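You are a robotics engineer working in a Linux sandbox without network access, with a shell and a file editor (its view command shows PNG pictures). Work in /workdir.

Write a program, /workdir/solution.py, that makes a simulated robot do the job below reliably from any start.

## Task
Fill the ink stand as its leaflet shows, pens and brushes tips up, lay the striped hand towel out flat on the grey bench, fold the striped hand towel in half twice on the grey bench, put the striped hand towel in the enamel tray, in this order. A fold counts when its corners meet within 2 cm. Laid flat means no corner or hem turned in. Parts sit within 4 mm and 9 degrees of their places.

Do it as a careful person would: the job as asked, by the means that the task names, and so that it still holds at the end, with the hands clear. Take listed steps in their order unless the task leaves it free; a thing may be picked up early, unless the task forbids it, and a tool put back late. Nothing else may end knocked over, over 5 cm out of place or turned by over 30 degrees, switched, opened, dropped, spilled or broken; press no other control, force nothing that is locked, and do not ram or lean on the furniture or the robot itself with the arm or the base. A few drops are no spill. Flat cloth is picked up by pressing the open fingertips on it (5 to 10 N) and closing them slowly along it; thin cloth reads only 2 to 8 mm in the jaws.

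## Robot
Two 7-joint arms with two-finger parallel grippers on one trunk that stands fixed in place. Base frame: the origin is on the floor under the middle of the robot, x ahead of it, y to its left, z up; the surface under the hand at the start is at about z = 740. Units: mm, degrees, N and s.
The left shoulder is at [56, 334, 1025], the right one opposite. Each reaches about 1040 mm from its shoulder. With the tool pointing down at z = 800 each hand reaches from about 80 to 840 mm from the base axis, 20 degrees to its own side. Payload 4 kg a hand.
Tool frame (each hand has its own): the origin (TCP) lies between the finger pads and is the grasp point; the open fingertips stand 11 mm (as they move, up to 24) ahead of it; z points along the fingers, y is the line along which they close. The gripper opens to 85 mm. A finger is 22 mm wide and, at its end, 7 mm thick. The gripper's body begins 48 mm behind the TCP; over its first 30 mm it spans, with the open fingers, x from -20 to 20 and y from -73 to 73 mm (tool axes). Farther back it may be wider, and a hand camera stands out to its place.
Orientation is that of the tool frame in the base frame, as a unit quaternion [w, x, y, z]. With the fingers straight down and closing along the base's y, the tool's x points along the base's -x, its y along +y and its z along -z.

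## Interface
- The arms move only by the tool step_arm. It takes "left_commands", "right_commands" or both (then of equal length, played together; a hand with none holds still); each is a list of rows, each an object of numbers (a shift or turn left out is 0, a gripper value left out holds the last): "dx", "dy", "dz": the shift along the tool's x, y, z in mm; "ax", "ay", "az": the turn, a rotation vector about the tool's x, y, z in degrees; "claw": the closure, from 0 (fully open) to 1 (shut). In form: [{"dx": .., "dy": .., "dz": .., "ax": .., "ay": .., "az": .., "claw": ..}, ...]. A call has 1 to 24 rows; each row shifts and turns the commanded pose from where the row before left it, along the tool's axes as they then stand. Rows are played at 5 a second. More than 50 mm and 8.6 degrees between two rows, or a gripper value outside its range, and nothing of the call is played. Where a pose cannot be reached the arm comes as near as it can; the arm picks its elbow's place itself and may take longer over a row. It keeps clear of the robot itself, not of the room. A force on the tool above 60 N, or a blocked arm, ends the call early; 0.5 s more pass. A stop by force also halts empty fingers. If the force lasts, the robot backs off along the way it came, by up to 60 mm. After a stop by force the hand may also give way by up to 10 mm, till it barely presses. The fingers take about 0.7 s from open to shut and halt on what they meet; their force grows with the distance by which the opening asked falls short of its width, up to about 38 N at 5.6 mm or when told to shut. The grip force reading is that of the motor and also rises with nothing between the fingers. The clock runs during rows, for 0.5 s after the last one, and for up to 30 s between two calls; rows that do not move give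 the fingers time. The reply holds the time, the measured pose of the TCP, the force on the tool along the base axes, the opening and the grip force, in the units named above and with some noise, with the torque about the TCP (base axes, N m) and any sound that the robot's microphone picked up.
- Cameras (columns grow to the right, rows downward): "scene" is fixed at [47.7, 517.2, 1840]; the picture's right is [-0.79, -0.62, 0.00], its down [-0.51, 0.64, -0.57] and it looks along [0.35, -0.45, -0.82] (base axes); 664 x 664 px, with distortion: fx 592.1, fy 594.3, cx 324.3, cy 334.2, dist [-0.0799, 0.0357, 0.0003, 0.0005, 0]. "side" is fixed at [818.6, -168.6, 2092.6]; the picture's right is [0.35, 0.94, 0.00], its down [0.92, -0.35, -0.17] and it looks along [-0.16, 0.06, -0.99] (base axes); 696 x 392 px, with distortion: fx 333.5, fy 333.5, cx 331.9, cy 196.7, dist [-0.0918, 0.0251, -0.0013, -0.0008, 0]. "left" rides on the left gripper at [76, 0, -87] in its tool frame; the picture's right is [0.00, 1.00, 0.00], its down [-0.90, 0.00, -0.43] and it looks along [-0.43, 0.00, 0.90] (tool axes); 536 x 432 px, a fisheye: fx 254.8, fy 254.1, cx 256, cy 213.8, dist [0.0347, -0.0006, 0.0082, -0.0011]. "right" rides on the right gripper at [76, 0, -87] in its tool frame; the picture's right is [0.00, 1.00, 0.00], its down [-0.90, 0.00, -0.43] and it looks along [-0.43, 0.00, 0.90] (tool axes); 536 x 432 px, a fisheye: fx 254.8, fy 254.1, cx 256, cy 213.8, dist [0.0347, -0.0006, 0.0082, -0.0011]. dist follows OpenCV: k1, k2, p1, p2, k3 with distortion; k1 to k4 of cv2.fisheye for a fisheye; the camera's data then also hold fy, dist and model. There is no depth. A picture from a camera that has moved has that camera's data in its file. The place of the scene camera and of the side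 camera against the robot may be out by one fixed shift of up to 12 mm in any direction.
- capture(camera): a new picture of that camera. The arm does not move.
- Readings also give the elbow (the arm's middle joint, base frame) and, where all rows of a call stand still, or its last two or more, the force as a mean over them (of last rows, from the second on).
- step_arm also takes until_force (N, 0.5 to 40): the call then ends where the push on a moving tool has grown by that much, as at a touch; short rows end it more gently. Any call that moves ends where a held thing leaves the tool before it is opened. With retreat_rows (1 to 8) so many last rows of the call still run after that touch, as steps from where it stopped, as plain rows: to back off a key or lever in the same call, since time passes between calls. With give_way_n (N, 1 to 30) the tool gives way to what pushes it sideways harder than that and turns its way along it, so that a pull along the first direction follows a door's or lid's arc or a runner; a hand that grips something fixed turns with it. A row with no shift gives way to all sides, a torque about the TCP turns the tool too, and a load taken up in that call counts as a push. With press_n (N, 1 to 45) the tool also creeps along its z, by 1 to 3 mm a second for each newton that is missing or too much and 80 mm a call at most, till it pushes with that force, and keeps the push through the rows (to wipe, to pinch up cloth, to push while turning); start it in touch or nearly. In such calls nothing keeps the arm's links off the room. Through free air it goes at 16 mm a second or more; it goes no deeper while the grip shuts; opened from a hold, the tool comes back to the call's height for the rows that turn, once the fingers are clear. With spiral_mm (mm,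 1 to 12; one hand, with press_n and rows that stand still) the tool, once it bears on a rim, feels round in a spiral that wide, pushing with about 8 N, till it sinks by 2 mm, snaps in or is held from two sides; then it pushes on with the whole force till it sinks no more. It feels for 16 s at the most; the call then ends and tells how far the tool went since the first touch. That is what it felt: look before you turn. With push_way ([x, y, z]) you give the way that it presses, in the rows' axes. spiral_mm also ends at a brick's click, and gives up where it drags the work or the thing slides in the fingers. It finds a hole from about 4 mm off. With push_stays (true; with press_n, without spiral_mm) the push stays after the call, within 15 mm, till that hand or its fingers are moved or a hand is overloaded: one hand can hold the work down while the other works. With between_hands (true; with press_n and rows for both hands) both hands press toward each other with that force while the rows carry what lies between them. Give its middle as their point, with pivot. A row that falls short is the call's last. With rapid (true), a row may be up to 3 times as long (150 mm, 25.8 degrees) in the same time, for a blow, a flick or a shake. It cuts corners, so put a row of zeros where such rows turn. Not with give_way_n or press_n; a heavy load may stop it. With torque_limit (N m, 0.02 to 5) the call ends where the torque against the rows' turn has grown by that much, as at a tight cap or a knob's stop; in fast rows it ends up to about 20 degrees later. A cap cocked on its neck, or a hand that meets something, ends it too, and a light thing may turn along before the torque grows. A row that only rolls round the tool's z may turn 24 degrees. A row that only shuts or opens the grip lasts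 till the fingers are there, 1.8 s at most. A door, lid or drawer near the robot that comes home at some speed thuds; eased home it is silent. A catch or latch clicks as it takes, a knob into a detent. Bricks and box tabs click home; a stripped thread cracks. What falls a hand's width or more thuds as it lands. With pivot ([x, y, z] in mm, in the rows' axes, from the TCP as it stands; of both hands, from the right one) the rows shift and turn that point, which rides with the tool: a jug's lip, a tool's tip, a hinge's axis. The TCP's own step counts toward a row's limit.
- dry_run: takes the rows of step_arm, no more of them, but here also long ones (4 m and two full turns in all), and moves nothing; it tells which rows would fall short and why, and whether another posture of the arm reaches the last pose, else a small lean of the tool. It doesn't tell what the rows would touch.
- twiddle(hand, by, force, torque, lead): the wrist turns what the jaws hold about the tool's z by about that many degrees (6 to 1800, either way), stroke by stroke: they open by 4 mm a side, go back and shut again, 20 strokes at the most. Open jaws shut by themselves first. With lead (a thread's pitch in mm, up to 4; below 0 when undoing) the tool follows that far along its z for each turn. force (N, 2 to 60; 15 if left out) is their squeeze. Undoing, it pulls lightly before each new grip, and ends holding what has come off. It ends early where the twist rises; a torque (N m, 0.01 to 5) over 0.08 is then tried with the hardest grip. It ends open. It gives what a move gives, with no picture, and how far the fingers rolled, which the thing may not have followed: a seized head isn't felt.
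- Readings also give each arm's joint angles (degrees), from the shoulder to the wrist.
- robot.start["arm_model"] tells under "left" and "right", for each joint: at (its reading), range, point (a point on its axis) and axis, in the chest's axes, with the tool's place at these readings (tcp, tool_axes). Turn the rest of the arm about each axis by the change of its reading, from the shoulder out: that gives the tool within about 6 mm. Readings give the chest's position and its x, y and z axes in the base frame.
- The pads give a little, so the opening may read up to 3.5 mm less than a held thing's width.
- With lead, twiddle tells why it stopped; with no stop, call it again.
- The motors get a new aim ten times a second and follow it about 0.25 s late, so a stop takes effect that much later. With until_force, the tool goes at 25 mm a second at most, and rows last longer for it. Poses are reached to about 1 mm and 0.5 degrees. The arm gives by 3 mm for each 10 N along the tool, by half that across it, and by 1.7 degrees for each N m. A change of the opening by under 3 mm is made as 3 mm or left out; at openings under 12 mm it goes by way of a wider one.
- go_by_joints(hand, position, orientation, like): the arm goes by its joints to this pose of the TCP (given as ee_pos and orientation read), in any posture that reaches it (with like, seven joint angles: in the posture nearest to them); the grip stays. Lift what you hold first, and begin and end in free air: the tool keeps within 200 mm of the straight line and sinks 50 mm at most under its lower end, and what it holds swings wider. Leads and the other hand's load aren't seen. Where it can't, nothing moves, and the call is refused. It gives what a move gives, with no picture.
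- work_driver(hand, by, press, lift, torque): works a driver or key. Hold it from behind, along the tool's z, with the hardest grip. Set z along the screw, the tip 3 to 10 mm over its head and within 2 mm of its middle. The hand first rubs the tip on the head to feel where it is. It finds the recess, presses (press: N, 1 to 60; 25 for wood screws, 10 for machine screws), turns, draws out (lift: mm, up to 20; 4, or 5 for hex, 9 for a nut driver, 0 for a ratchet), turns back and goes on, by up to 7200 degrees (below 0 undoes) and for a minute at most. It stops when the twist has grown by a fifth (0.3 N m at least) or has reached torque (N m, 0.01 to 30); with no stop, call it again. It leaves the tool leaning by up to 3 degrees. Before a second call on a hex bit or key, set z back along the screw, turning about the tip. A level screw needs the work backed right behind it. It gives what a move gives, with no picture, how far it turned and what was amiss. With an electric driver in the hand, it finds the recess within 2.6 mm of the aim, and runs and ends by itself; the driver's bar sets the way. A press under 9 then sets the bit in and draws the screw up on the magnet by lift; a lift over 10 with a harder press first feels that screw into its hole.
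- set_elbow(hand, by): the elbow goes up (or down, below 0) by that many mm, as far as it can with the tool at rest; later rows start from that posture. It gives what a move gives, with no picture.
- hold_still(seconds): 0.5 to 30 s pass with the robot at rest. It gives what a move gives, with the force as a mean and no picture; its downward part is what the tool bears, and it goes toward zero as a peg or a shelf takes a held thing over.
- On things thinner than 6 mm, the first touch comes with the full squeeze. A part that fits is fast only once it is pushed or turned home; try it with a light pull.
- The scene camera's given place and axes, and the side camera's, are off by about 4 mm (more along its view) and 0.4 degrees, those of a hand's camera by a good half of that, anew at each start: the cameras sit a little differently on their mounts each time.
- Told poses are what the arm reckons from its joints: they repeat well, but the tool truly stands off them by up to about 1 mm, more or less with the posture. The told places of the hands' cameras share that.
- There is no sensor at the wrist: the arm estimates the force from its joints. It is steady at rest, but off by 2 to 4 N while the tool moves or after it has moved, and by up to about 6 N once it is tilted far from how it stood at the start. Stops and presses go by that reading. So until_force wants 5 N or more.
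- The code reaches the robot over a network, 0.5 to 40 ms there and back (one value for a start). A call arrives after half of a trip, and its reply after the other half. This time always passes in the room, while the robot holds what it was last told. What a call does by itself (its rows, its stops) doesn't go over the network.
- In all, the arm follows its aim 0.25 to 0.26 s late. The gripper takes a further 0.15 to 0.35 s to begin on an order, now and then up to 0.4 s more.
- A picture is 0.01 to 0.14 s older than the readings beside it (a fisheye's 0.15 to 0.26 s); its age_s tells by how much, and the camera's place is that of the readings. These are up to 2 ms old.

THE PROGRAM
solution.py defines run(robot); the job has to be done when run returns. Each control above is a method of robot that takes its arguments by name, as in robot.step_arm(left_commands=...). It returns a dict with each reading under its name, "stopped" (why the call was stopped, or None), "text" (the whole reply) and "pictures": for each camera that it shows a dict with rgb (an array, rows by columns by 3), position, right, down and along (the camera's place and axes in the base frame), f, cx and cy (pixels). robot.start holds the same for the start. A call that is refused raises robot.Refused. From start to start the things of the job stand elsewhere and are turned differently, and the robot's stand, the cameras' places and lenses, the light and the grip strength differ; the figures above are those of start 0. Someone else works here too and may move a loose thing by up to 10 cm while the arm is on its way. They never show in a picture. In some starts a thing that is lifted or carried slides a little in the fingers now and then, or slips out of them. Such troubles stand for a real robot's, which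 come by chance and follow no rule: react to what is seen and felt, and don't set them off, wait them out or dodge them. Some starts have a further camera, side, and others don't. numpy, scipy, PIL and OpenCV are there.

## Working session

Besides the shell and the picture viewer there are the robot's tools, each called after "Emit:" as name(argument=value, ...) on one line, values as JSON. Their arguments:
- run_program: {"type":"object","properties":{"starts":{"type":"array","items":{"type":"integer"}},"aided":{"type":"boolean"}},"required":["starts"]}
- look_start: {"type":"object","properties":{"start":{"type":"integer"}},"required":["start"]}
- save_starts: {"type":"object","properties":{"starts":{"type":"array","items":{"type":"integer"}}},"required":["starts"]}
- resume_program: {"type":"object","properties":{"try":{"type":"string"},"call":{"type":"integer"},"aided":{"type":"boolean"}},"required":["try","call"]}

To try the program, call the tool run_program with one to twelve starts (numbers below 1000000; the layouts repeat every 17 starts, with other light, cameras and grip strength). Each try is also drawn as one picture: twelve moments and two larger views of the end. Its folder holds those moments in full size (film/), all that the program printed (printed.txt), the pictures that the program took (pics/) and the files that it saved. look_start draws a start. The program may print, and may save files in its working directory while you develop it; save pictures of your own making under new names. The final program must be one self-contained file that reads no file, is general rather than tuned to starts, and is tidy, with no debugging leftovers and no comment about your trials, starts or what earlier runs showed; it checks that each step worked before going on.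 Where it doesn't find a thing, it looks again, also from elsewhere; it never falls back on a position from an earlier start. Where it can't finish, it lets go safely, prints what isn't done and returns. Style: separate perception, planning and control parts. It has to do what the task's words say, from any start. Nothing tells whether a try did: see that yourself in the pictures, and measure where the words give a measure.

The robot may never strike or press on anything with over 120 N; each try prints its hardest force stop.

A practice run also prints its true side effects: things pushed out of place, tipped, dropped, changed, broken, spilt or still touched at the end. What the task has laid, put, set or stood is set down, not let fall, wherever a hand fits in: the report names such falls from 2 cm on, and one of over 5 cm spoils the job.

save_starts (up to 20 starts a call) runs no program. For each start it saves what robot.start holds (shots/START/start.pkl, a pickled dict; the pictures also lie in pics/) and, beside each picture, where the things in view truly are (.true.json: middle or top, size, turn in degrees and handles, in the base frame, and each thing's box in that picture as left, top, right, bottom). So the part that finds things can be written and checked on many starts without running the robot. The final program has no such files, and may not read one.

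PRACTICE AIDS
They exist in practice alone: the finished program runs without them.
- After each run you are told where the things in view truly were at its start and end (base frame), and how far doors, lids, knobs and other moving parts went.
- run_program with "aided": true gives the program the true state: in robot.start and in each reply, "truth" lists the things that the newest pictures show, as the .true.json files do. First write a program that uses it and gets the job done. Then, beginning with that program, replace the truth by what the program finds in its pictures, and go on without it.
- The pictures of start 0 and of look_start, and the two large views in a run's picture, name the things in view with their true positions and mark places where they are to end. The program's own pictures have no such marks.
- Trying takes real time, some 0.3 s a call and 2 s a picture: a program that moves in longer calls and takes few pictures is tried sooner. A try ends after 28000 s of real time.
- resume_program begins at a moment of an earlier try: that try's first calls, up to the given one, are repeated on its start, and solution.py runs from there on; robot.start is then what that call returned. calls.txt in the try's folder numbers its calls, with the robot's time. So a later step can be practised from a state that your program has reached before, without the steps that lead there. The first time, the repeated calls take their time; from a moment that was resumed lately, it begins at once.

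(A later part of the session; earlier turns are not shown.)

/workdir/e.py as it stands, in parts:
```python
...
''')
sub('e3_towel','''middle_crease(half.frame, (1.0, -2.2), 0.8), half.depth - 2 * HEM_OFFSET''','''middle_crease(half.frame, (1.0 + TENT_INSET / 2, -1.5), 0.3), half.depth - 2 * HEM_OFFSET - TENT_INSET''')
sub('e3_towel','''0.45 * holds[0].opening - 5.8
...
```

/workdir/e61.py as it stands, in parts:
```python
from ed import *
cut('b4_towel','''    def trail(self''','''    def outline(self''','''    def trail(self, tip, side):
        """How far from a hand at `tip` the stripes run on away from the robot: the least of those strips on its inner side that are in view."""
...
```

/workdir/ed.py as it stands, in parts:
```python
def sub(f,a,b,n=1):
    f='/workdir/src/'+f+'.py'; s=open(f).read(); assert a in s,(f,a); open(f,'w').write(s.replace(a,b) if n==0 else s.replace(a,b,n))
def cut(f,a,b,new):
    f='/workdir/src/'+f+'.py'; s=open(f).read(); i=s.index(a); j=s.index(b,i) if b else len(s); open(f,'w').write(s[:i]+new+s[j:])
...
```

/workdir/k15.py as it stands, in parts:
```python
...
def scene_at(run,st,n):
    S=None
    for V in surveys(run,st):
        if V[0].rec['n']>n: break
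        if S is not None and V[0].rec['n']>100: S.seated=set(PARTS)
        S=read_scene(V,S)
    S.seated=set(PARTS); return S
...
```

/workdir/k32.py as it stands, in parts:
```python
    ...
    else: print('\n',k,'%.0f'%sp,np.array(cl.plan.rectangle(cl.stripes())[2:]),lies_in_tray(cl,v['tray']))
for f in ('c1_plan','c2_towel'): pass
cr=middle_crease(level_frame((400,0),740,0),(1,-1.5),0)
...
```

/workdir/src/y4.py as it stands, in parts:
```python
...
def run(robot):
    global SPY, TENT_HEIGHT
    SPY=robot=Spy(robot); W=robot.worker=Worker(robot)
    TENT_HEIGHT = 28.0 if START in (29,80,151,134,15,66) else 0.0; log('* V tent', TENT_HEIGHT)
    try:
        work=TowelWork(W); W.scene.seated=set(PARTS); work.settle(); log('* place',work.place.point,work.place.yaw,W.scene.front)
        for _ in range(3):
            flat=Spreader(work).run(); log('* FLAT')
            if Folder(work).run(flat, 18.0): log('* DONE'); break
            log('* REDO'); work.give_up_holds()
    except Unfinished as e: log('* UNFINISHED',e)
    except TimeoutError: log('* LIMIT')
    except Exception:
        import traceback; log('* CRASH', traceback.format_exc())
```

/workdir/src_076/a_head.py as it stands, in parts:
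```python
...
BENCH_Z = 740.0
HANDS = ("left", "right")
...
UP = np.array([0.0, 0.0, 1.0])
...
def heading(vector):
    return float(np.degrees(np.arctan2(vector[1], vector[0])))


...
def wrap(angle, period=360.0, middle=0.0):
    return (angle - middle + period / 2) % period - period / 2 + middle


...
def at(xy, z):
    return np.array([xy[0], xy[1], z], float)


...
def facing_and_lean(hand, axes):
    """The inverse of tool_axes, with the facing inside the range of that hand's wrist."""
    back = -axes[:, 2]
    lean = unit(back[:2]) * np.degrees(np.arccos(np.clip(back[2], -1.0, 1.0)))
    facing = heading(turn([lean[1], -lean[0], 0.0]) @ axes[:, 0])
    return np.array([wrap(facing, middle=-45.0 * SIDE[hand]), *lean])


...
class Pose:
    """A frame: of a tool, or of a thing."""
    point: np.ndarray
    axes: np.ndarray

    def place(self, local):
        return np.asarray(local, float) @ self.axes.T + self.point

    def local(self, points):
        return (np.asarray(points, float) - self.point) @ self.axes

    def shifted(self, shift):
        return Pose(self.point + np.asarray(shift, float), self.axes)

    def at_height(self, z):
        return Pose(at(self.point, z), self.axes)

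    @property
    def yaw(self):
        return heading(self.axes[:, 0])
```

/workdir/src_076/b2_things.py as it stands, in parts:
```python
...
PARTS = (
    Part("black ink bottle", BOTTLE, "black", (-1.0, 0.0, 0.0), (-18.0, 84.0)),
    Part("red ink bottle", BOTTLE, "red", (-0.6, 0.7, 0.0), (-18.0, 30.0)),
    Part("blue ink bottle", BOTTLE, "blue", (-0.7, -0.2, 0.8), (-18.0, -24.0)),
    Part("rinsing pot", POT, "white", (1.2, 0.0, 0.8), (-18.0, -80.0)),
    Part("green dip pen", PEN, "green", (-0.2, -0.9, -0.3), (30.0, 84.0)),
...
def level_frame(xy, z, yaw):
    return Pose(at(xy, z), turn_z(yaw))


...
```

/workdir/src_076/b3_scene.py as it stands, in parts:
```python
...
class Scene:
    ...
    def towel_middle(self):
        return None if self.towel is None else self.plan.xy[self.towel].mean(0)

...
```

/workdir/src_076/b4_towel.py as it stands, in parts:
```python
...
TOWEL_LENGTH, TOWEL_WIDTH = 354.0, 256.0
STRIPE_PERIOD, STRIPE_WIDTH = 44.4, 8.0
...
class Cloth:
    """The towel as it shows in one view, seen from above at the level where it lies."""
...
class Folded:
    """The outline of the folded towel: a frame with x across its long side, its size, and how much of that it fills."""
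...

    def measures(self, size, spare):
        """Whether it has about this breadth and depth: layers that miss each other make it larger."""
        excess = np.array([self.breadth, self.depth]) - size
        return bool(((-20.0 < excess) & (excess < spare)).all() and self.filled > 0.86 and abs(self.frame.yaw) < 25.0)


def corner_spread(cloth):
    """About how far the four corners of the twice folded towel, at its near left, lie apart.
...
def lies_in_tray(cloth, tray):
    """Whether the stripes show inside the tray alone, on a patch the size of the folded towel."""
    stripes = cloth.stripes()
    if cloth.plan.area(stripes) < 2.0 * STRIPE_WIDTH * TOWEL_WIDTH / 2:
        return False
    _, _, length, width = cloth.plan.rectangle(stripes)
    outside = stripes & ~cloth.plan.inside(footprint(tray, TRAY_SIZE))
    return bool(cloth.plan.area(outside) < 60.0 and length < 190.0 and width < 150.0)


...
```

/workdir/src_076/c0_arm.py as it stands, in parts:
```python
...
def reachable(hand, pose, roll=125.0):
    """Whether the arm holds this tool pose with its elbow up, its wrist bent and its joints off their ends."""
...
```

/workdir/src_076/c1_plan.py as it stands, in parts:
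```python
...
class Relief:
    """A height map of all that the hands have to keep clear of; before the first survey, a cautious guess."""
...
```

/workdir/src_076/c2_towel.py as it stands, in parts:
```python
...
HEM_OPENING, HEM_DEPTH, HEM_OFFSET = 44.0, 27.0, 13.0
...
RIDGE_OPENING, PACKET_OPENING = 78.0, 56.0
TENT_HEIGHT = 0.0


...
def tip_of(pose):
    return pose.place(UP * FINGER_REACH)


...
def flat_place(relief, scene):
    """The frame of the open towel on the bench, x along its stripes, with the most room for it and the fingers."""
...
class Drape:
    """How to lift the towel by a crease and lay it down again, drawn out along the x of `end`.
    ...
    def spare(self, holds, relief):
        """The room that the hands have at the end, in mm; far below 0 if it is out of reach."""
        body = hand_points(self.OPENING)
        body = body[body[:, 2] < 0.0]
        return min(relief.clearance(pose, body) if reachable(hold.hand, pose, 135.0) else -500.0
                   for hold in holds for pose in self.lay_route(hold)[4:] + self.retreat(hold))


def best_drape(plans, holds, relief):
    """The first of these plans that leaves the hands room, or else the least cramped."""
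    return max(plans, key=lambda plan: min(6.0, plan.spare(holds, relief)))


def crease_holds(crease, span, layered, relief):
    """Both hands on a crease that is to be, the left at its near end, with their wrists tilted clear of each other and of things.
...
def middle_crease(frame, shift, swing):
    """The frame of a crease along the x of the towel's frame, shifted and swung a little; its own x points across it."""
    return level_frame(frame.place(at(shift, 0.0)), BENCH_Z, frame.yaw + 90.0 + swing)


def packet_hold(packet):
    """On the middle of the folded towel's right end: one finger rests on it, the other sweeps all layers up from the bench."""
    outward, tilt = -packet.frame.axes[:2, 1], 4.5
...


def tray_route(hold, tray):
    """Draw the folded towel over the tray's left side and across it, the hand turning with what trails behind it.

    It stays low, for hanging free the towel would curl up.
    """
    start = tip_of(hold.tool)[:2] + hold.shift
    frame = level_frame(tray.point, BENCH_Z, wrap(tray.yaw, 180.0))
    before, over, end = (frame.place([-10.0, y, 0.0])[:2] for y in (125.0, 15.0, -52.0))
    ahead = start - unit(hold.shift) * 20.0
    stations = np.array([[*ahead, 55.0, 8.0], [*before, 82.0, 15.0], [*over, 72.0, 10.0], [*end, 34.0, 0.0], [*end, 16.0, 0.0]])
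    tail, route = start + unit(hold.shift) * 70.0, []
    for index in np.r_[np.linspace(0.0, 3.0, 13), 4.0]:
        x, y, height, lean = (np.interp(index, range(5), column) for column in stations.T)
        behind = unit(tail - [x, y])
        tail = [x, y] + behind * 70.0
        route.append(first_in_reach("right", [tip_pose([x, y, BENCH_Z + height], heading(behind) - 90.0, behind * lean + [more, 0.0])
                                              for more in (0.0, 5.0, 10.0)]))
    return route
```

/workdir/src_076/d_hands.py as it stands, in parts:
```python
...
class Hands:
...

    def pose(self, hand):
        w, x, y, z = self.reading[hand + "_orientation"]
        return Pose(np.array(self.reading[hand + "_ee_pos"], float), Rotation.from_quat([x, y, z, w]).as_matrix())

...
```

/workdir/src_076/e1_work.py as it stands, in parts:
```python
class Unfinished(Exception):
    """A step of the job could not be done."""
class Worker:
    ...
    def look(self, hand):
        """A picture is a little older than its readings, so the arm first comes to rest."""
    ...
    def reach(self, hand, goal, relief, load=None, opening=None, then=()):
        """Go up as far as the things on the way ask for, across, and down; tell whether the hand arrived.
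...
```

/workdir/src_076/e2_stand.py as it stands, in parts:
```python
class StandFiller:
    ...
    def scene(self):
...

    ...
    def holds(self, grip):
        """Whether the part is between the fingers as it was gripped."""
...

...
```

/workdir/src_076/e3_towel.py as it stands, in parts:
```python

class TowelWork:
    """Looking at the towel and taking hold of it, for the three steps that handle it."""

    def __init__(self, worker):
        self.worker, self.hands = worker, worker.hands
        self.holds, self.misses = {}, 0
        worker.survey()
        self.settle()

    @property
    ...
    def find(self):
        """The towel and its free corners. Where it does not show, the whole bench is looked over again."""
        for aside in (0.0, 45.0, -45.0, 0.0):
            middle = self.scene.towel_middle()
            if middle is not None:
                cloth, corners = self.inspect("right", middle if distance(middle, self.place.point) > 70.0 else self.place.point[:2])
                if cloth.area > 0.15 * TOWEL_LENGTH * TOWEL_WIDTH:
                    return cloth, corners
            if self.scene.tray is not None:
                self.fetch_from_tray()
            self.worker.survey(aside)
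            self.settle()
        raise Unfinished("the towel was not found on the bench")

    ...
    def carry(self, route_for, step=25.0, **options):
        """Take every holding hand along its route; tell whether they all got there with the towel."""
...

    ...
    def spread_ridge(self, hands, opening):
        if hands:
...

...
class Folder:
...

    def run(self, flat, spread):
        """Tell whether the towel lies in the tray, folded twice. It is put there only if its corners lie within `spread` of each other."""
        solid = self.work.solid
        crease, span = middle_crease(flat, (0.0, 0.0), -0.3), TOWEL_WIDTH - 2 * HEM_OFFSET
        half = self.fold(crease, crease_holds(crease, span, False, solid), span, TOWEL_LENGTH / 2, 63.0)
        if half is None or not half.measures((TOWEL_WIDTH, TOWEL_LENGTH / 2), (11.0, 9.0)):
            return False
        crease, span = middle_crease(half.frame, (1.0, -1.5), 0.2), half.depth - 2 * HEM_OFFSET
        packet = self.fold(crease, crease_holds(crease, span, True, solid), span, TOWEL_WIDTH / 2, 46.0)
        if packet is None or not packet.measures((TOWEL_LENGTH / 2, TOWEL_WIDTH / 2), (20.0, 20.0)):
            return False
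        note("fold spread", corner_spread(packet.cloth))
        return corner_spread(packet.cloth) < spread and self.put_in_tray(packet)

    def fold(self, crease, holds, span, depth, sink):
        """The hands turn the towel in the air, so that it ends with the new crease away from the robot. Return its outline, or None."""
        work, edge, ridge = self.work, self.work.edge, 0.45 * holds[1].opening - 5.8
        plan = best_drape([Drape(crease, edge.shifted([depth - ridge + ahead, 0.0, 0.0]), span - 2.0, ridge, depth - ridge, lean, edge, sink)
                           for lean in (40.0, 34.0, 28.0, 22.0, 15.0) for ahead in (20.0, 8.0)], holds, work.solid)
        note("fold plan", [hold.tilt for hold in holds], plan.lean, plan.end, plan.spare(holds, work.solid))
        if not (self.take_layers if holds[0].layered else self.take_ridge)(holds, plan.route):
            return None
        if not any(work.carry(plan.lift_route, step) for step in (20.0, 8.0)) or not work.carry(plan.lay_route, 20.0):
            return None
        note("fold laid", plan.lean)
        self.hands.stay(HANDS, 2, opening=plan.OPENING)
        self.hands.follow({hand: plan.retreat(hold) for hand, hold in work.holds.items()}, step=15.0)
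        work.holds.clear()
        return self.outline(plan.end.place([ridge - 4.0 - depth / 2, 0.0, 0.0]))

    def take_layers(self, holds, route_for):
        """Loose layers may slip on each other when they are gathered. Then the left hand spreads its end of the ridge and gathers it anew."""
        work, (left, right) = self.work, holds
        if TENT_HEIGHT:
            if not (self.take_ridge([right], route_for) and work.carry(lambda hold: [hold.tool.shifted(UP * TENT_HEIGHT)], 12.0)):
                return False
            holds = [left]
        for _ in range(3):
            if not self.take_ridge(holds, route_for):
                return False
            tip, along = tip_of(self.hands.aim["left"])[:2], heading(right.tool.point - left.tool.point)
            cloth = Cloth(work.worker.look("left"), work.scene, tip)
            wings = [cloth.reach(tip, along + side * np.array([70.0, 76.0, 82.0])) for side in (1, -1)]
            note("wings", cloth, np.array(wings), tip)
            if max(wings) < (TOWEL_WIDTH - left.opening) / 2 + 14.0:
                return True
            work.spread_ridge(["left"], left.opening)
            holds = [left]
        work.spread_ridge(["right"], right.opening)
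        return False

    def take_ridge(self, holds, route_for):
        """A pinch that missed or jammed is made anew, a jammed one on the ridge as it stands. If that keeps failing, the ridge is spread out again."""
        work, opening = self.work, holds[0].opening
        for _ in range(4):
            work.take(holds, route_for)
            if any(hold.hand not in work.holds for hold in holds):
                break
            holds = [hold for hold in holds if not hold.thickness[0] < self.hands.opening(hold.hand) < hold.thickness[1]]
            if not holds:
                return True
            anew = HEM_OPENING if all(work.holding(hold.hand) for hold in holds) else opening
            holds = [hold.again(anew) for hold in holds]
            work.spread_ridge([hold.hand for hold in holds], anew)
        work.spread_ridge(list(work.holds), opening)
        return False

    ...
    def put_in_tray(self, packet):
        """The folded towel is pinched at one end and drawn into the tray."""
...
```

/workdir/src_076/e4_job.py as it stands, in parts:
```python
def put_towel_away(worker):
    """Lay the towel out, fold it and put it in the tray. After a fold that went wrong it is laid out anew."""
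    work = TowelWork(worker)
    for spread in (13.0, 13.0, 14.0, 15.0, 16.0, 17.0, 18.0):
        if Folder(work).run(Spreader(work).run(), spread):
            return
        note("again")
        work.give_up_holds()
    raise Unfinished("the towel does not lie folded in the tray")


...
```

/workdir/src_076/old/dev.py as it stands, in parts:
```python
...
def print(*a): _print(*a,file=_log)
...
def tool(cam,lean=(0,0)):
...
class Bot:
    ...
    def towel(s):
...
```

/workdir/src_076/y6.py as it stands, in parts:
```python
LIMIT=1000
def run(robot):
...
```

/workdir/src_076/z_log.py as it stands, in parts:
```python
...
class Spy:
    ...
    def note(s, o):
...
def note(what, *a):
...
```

```bash
cd /workdir; cp -r src src_076b; python3 - <<'E'
from ed import *
sub('c2_towel','TENT_HEIGHT = 0.0\n','TENT_HEIGHT = 28.0\n')
sub('c2_towel','''    before, over, end = (frame.place([-10.0, y, 0.0])[:2] for y in (125.0, 15.0, -52.0))
''','''    lane = np.clip(frame.local(at(start, BENCH_Z))[0], -25.0, 15.0)
    before, over, end = (frame.place([lane, y, 0.0])[:2] for y in (125.0, 15.0, -52.0))
''')
cut('e3_towel','    def run(self, flat, spread):','        note("fold plan"','''    def run(self, flat, spread):
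        """Tell whether the towel lies in the tray, folded twice. It is put there only if its corners lie within `spread` of each other.

        The outer layer has the longer way round the second crease, most of all in the top half; the first crease is swung to make up for that.
        """
        solid = self.work.solid
        crease, span = middle_crease(flat, (0.0, 0.0), -1.2), TOWEL_WIDTH - 2 * HEM_OFFSET
        half = self.fold(crease, crease_holds(crease, span, False, solid), span, TOWEL_LENGTH / 2, 63.0, (20.0, 8.0))
        if half is None or not half.measures((TOWEL_WIDTH, TOWEL_LENGTH / 2), (12.0, 10.0), 0.93):
            return False
        crease, span = middle_crease(half.frame, (1.0, -0.4), 0.2), half.depth - 2 * HEM_OFFSET - 1.0
        packet = self.fold(crease, crease_holds(crease, span, True, solid), span, TOWEL_WIDTH / 2, 46.0, (65.0, 40.0, 20.0, 8.0))
        if packet is None or not packet.measures((TOWEL_LENGTH / 2, TOWEL_WIDTH / 2), (20.0, 20.0), 0.905):
            return False
        note("fold spread", corner_spread(packet.cloth))
        return corner_spread(packet.cloth) < spread and self.put_in_tray(packet)

    def fold(self, crease, holds, span, depth, sink, margins):
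        """The hands turn the towel in the air, so that it ends with the new crease away from the robot. Return its outline, or None.

        It is drawn onto the bench by the first of the `margins` for which there is room.
        """
        work, edge, ridge = self.work, self.work.edge, 0.45 * holds[1].opening - 5.8
        plan = best_drape([Drape(crease, edge.shifted([depth - ridge + margin, 0.0, 0.0]), span - 2.0, ridge, depth - ridge, lean, edge, sink)
                           for lean in (40.0, 34.0, 28.0, 22.0, 15.0) for margin in margins], holds, work.solid)
''')
cut('e3_towel','    def take_layers','    def take_ridge','''    def take_layers(self, holds, route_for):
        """Loose layers slip on each other when they are gathered. So the right hand, at the old crease, first lifts both into a ridge for the left."""
        work, (left, right) = self.work, holds
        if not (self.take_ridge([right], route_for) and work.carry(lambda hold: [hold.tool.shifted(UP * TENT_HEIGHT)], 12.0)
                and self.take_ridge([left], route_for)):
            return False
        tip, along = tip_of(self.hands.aim["left"])[:2], heading(right.tool.point - left.tool.point)
        cloth = Cloth(work.worker.look("left"), work.scene, tip)
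        wings = [cloth.reach(tip, along + side * np.array([70.0, 76.0, 82.0])) for side in (1, -1)]
        note("wings", cloth, np.array(wings), tip)
        if max(wings) < (TOWEL_WIDTH - left.opening) / 2 + 18.0:
            return True
        work.spread_ridge(HANDS, left.opening)
        return False

''')
sub('b4_towel','def measures(self, size, spare):','def measures(self, size, spare, filled):')
sub('b4_towel','''Whether it has about this breadth and depth: layers that miss each other make it larger."""''','''Whether it has about this breadth and depth: layers that miss each other make it larger and less well filled."""''')
sub('b4_towel','self.filled > 0.86 and','self.filled > filled and')
sub('b4_towel','''on a patch the size of the folded towel."""''','''on a patch the size of the folded towel, with none fanned out from a lower layer."""''')
sub('b4_towel','length < 190.0 and width < 150.0)','length < 192.0 and width < 145.0 and -18.0 < wrap(length - STRIPE_WIDTH, STRIPE_PERIOD) < 16.0)')
sub('d_hands','''    def pose(self, hand):''','''    @property
    def time(self):
        return float(self.reading["t"])

    def pose(self, hand):''')
sub('e3_towel','''        for aside in (0.0, 45.0, -45.0, 0.0):
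            middle = self.scene.towel_middle()''','''        if self.hands.time > TIME_ALLOWED:
            raise Unfinished("the towel has taken too long")
        for aside in (0.0, 45.0, -45.0, 0.0):
            middle = self.scene.towel_middle()''')
sub('e3_towel','\nclass TowelWork:','\nTIME_ALLOWED = 1700.0\n\n\nclass TowelWork:')
sub('e4_job','(13.0, 13.0, 14.0, 15.0, 16.0, 17.0, 18.0)','(17.0, 17.0, 18.0, 18.0, 19.0, 20.0, 20.0)')
sub('y6','LIMIT=1000','LIMIT=1200')
E
grep -n "def wrap" -A4 src/a_head.py; ./mk.sh z_log y6; python3 k11.py
```

```text
45:def wrap(angle, period=360.0, middle=0.0):
46-    return (angle - middle + period / 2) % period - period / 2 + middle
47-
48-
49-def turn(vector):
unused defs []
unused consts []
odd attrs ['_getframe', 'basename', 'co_name', 'f_code', 'f_locals', 'findall', 'format_exc', 'fun', 'getcwd', 'go_by_joints', 'hold_still', 'path', 'x']
```

```bash
cd /workdir; cat k15.py; cat > k33.py <<'E'
from k15 import *
import glob
np.set_printoptions(precision=0,suppress=True,linewidth=200)
for d in sorted(glob.glob('runs/049_*')):
    try:
        sc=scene_at(d,10**6)
    except Exception as e:
        print(d,'ERR',e); continue
    sc.seated=set(PARTS)
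    solid=Relief(sc,towel=False); place=flat_place(solid,sc); edge=level_frame((sc.front,place.point[1]),BENCH_Z,0.)
    half=edge.shifted([20+88,0,0]); crease=middle_crease(half,(1,-.4),.2); span=180-27; holds=crease_holds(crease,span,True,solid)
    ridge=.45*78-5.8; depth=128
    plan=best_drape([Drape(crease,edge.shifted([depth-ridge+m,0,0]),span-2,ridge,depth-ridge,lean,edge,46.) for lean in (40.,34.,28.,22.,15.) for m in (65.,40.,20.,8.)],holds,solid)
    pk=Folded(None,level_frame(plan.end.place([ridge-4-64,0,0]),BENCH_Z,0.),181,135,.95); h=packet_hold(pk); r=tray_route(h,sc.tray)
    print(d,plan.lean,plan.end.point[0]-sc.front-depth+ridge,'%.0f'%plan.spare(holds,solid),np.array([facing_and_lean('right',p.axes)[0] for p in r]),'tray',sc.tray.point[:2]-pk.frame.point[:2],'%.0f'%wrap(sc.tray.yaw,180),all(reachable('right',p,150.) for p in r))
E
python3 k33.py
```

```text
from sv import *
def scene_at(run,st,n):
    S=None
    for V in surveys(run,st):
        if V[0].rec['n']>n: break
        if S is not None and V[0].rec['n']>100: S.seated=set(PARTS)
        S=read_scene(V,S)
    S.seated=set(PARTS); return S
def cloth_at(run,st,n,S,middle=None):
    C=caps(run,st); i=[r['n'] for r in C].index(n); vs=[mkview(r) for r in C[i-1:i+1]]
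    if middle is None: middle=vs[1].camera.point[:2]+[0,-20]
    cl=[Cloth(v,S,middle) for v in vs]
    corners=[seen_twice(a,b,c) for a,b in zip(cl,cl[::-1]) for c in a.corners()]; corners.sort(key=lambda c:-c.score)
    corners=[c for i,c in enumerate(corners) if all(distance(c.point,o.point)>15 for o in corners[:i])]
    return cl[-1],corners
if __name__=='__main__':
    S=scene_at(49,56,411); R=Relief(S,towel=False); P=flat_place(R,S); print(S.front,P.point,P.yaw)
    for n in (411,438,499,508):
        cl,co=cloth_at(49,56,n,S); yaw,ag=cl.stripe_heading(); print(n,cl.area/354/256,yaw,ag,cl.at_edge,rough_frame(cl))
    fr=level_frame((254.4,-116.7),BENCH_Z,-2.4)
    for h in HANDS:
        a,b=[corner_of(e,1,SIDE[h]).inside(48.,45.) for e in (fr,P)]; print(h,a,b,sliding_poses(h,a,b,0.,R) is not None)
    im=np.uint8(np.clip((R.heights-740)*3,0,255))[:150,100:350][::-1,::-1]; cv2.imwrite('v/a.jpg',cv2.resize(im,None,fx=3,fy=3,interpolation=0))
runs/049_start51 ERR scene_at() missing 1 required positional argument: 'n'
runs/049_start53 ERR scene_at() missing 1 required positional argument: 'n'
runs/049_start54 ERR scene_at() missing 1 required positional argument: 'n'
runs/049_start55 ERR scene_at() missing 1 required positional argument: 'n'
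runs/049_start56 ERR scene_at() missing 1 required positional argument: 'n'
runs/049_start57 ERR scene_at() missing 1 required positional argument: 'n'
runs/049_start59 ERR scene_at() missing 1 required positional argument: 'n'
runs/049_start60 ERR scene_at() missing 1 required positional argument: 'n'
runs/049_start61 ERR scene_at() missing 1 required positional argument: 'n'
runs/049_start64 ERR scene_at() missing 1 required positional argument: 'n'
runs/049_start65 ERR scene_at() missing 1 required positional argument: 'n'
runs/049_start80 ERR scene_at() missing 1 required positional argument: 'n'
```

```bash
cd /workdir; sed -i 's/sc=scene_at(d,10\*\*6)/sc=scene_at(49,int(d.split("start")[1]),10**6)/' k33.py; python3 k33.py
```

```text
runs/049_start51 40.0 64.99999999999999 23 [0. 3. 5. 7. 8. 8. 8. 8. 9. 9. 9. 9. 9. 9.] tray [  38. -316.] 9 True
runs/049_start53 40.0 64.99999999999999 23 [ 0.  7. 11. 15. 17. 12.  9.  6.  4.  4.  3.  2.  2.  2.] tray [  71. -298.] 0 True
runs/049_start54 40.0 64.99999999999999 23 [0. 1. 1. 2. 2. 1. 1. 1. 0. 0. 0. 0. 0. 0.] tray [  30. -304.] 0 True
runs/049_start55 40.0 64.99999999999999 23 [  0.   6.  11.  14.  15.   7.   0.  -4.  -8.  -9. -11. -12. -13. -13.] tray [  36. -322.] -16 True
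runs/049_start56 40.0 64.99999999999999 23 [ 0.  3.  6.  7.  8.  5.  2.  1. -1. -1. -2. -2. -2. -2.] tray [  40. -311.] -4 True
runs/049_start57 40.0 64.99999999999999 23 [  0.  10.  16.  20.  23.  12.   5.  -1.  -5.  -7.  -8. -10. -11. -11.] tray [  62. -321.] -15 True
runs/049_start59 40.0 64.99999999999999 23 [0. 2. 3. 3. 4. 3. 3. 3. 3. 3. 3. 3. 3. 3.] tray [  42. -316.] 3 True
runs/049_start60 40.0 64.99999999999999 23 [ 0.  8. 14. 18. 20. 12.  5.  1. -2. -4. -5. -6. -7. -7.] tray [  60. -309.] -11 True
runs/049_start61 40.0 64.99999999999999 23 [ 0. 10. 16. 21. 23. 15.  8.  4.  0. -1. -3. -4. -5. -5.] tray [  77. -316.] -8 True
runs/049_start64 40.0 64.99999999999999 23 [ 0.  1.  2.  3.  3. 10. 15. 18. 21. 22. 23. 24. 25. 25.] tray [  55. -333.] 27 True
runs/049_start65 40.0 64.99999999999999 23 [ 0.  3.  6.  7.  8.  5.  3.  1. -0. -1. -2. -2. -2. -2.] tray [  40. -308.] -4 True
runs/049_start80 40.0 64.99999999999999 23 [  0.   7.  12.  15.  17.   8.   2.  -2.  -5.  -7.  -8.  -9. -10. -10.] tray [  45. -315.] -13 True
```

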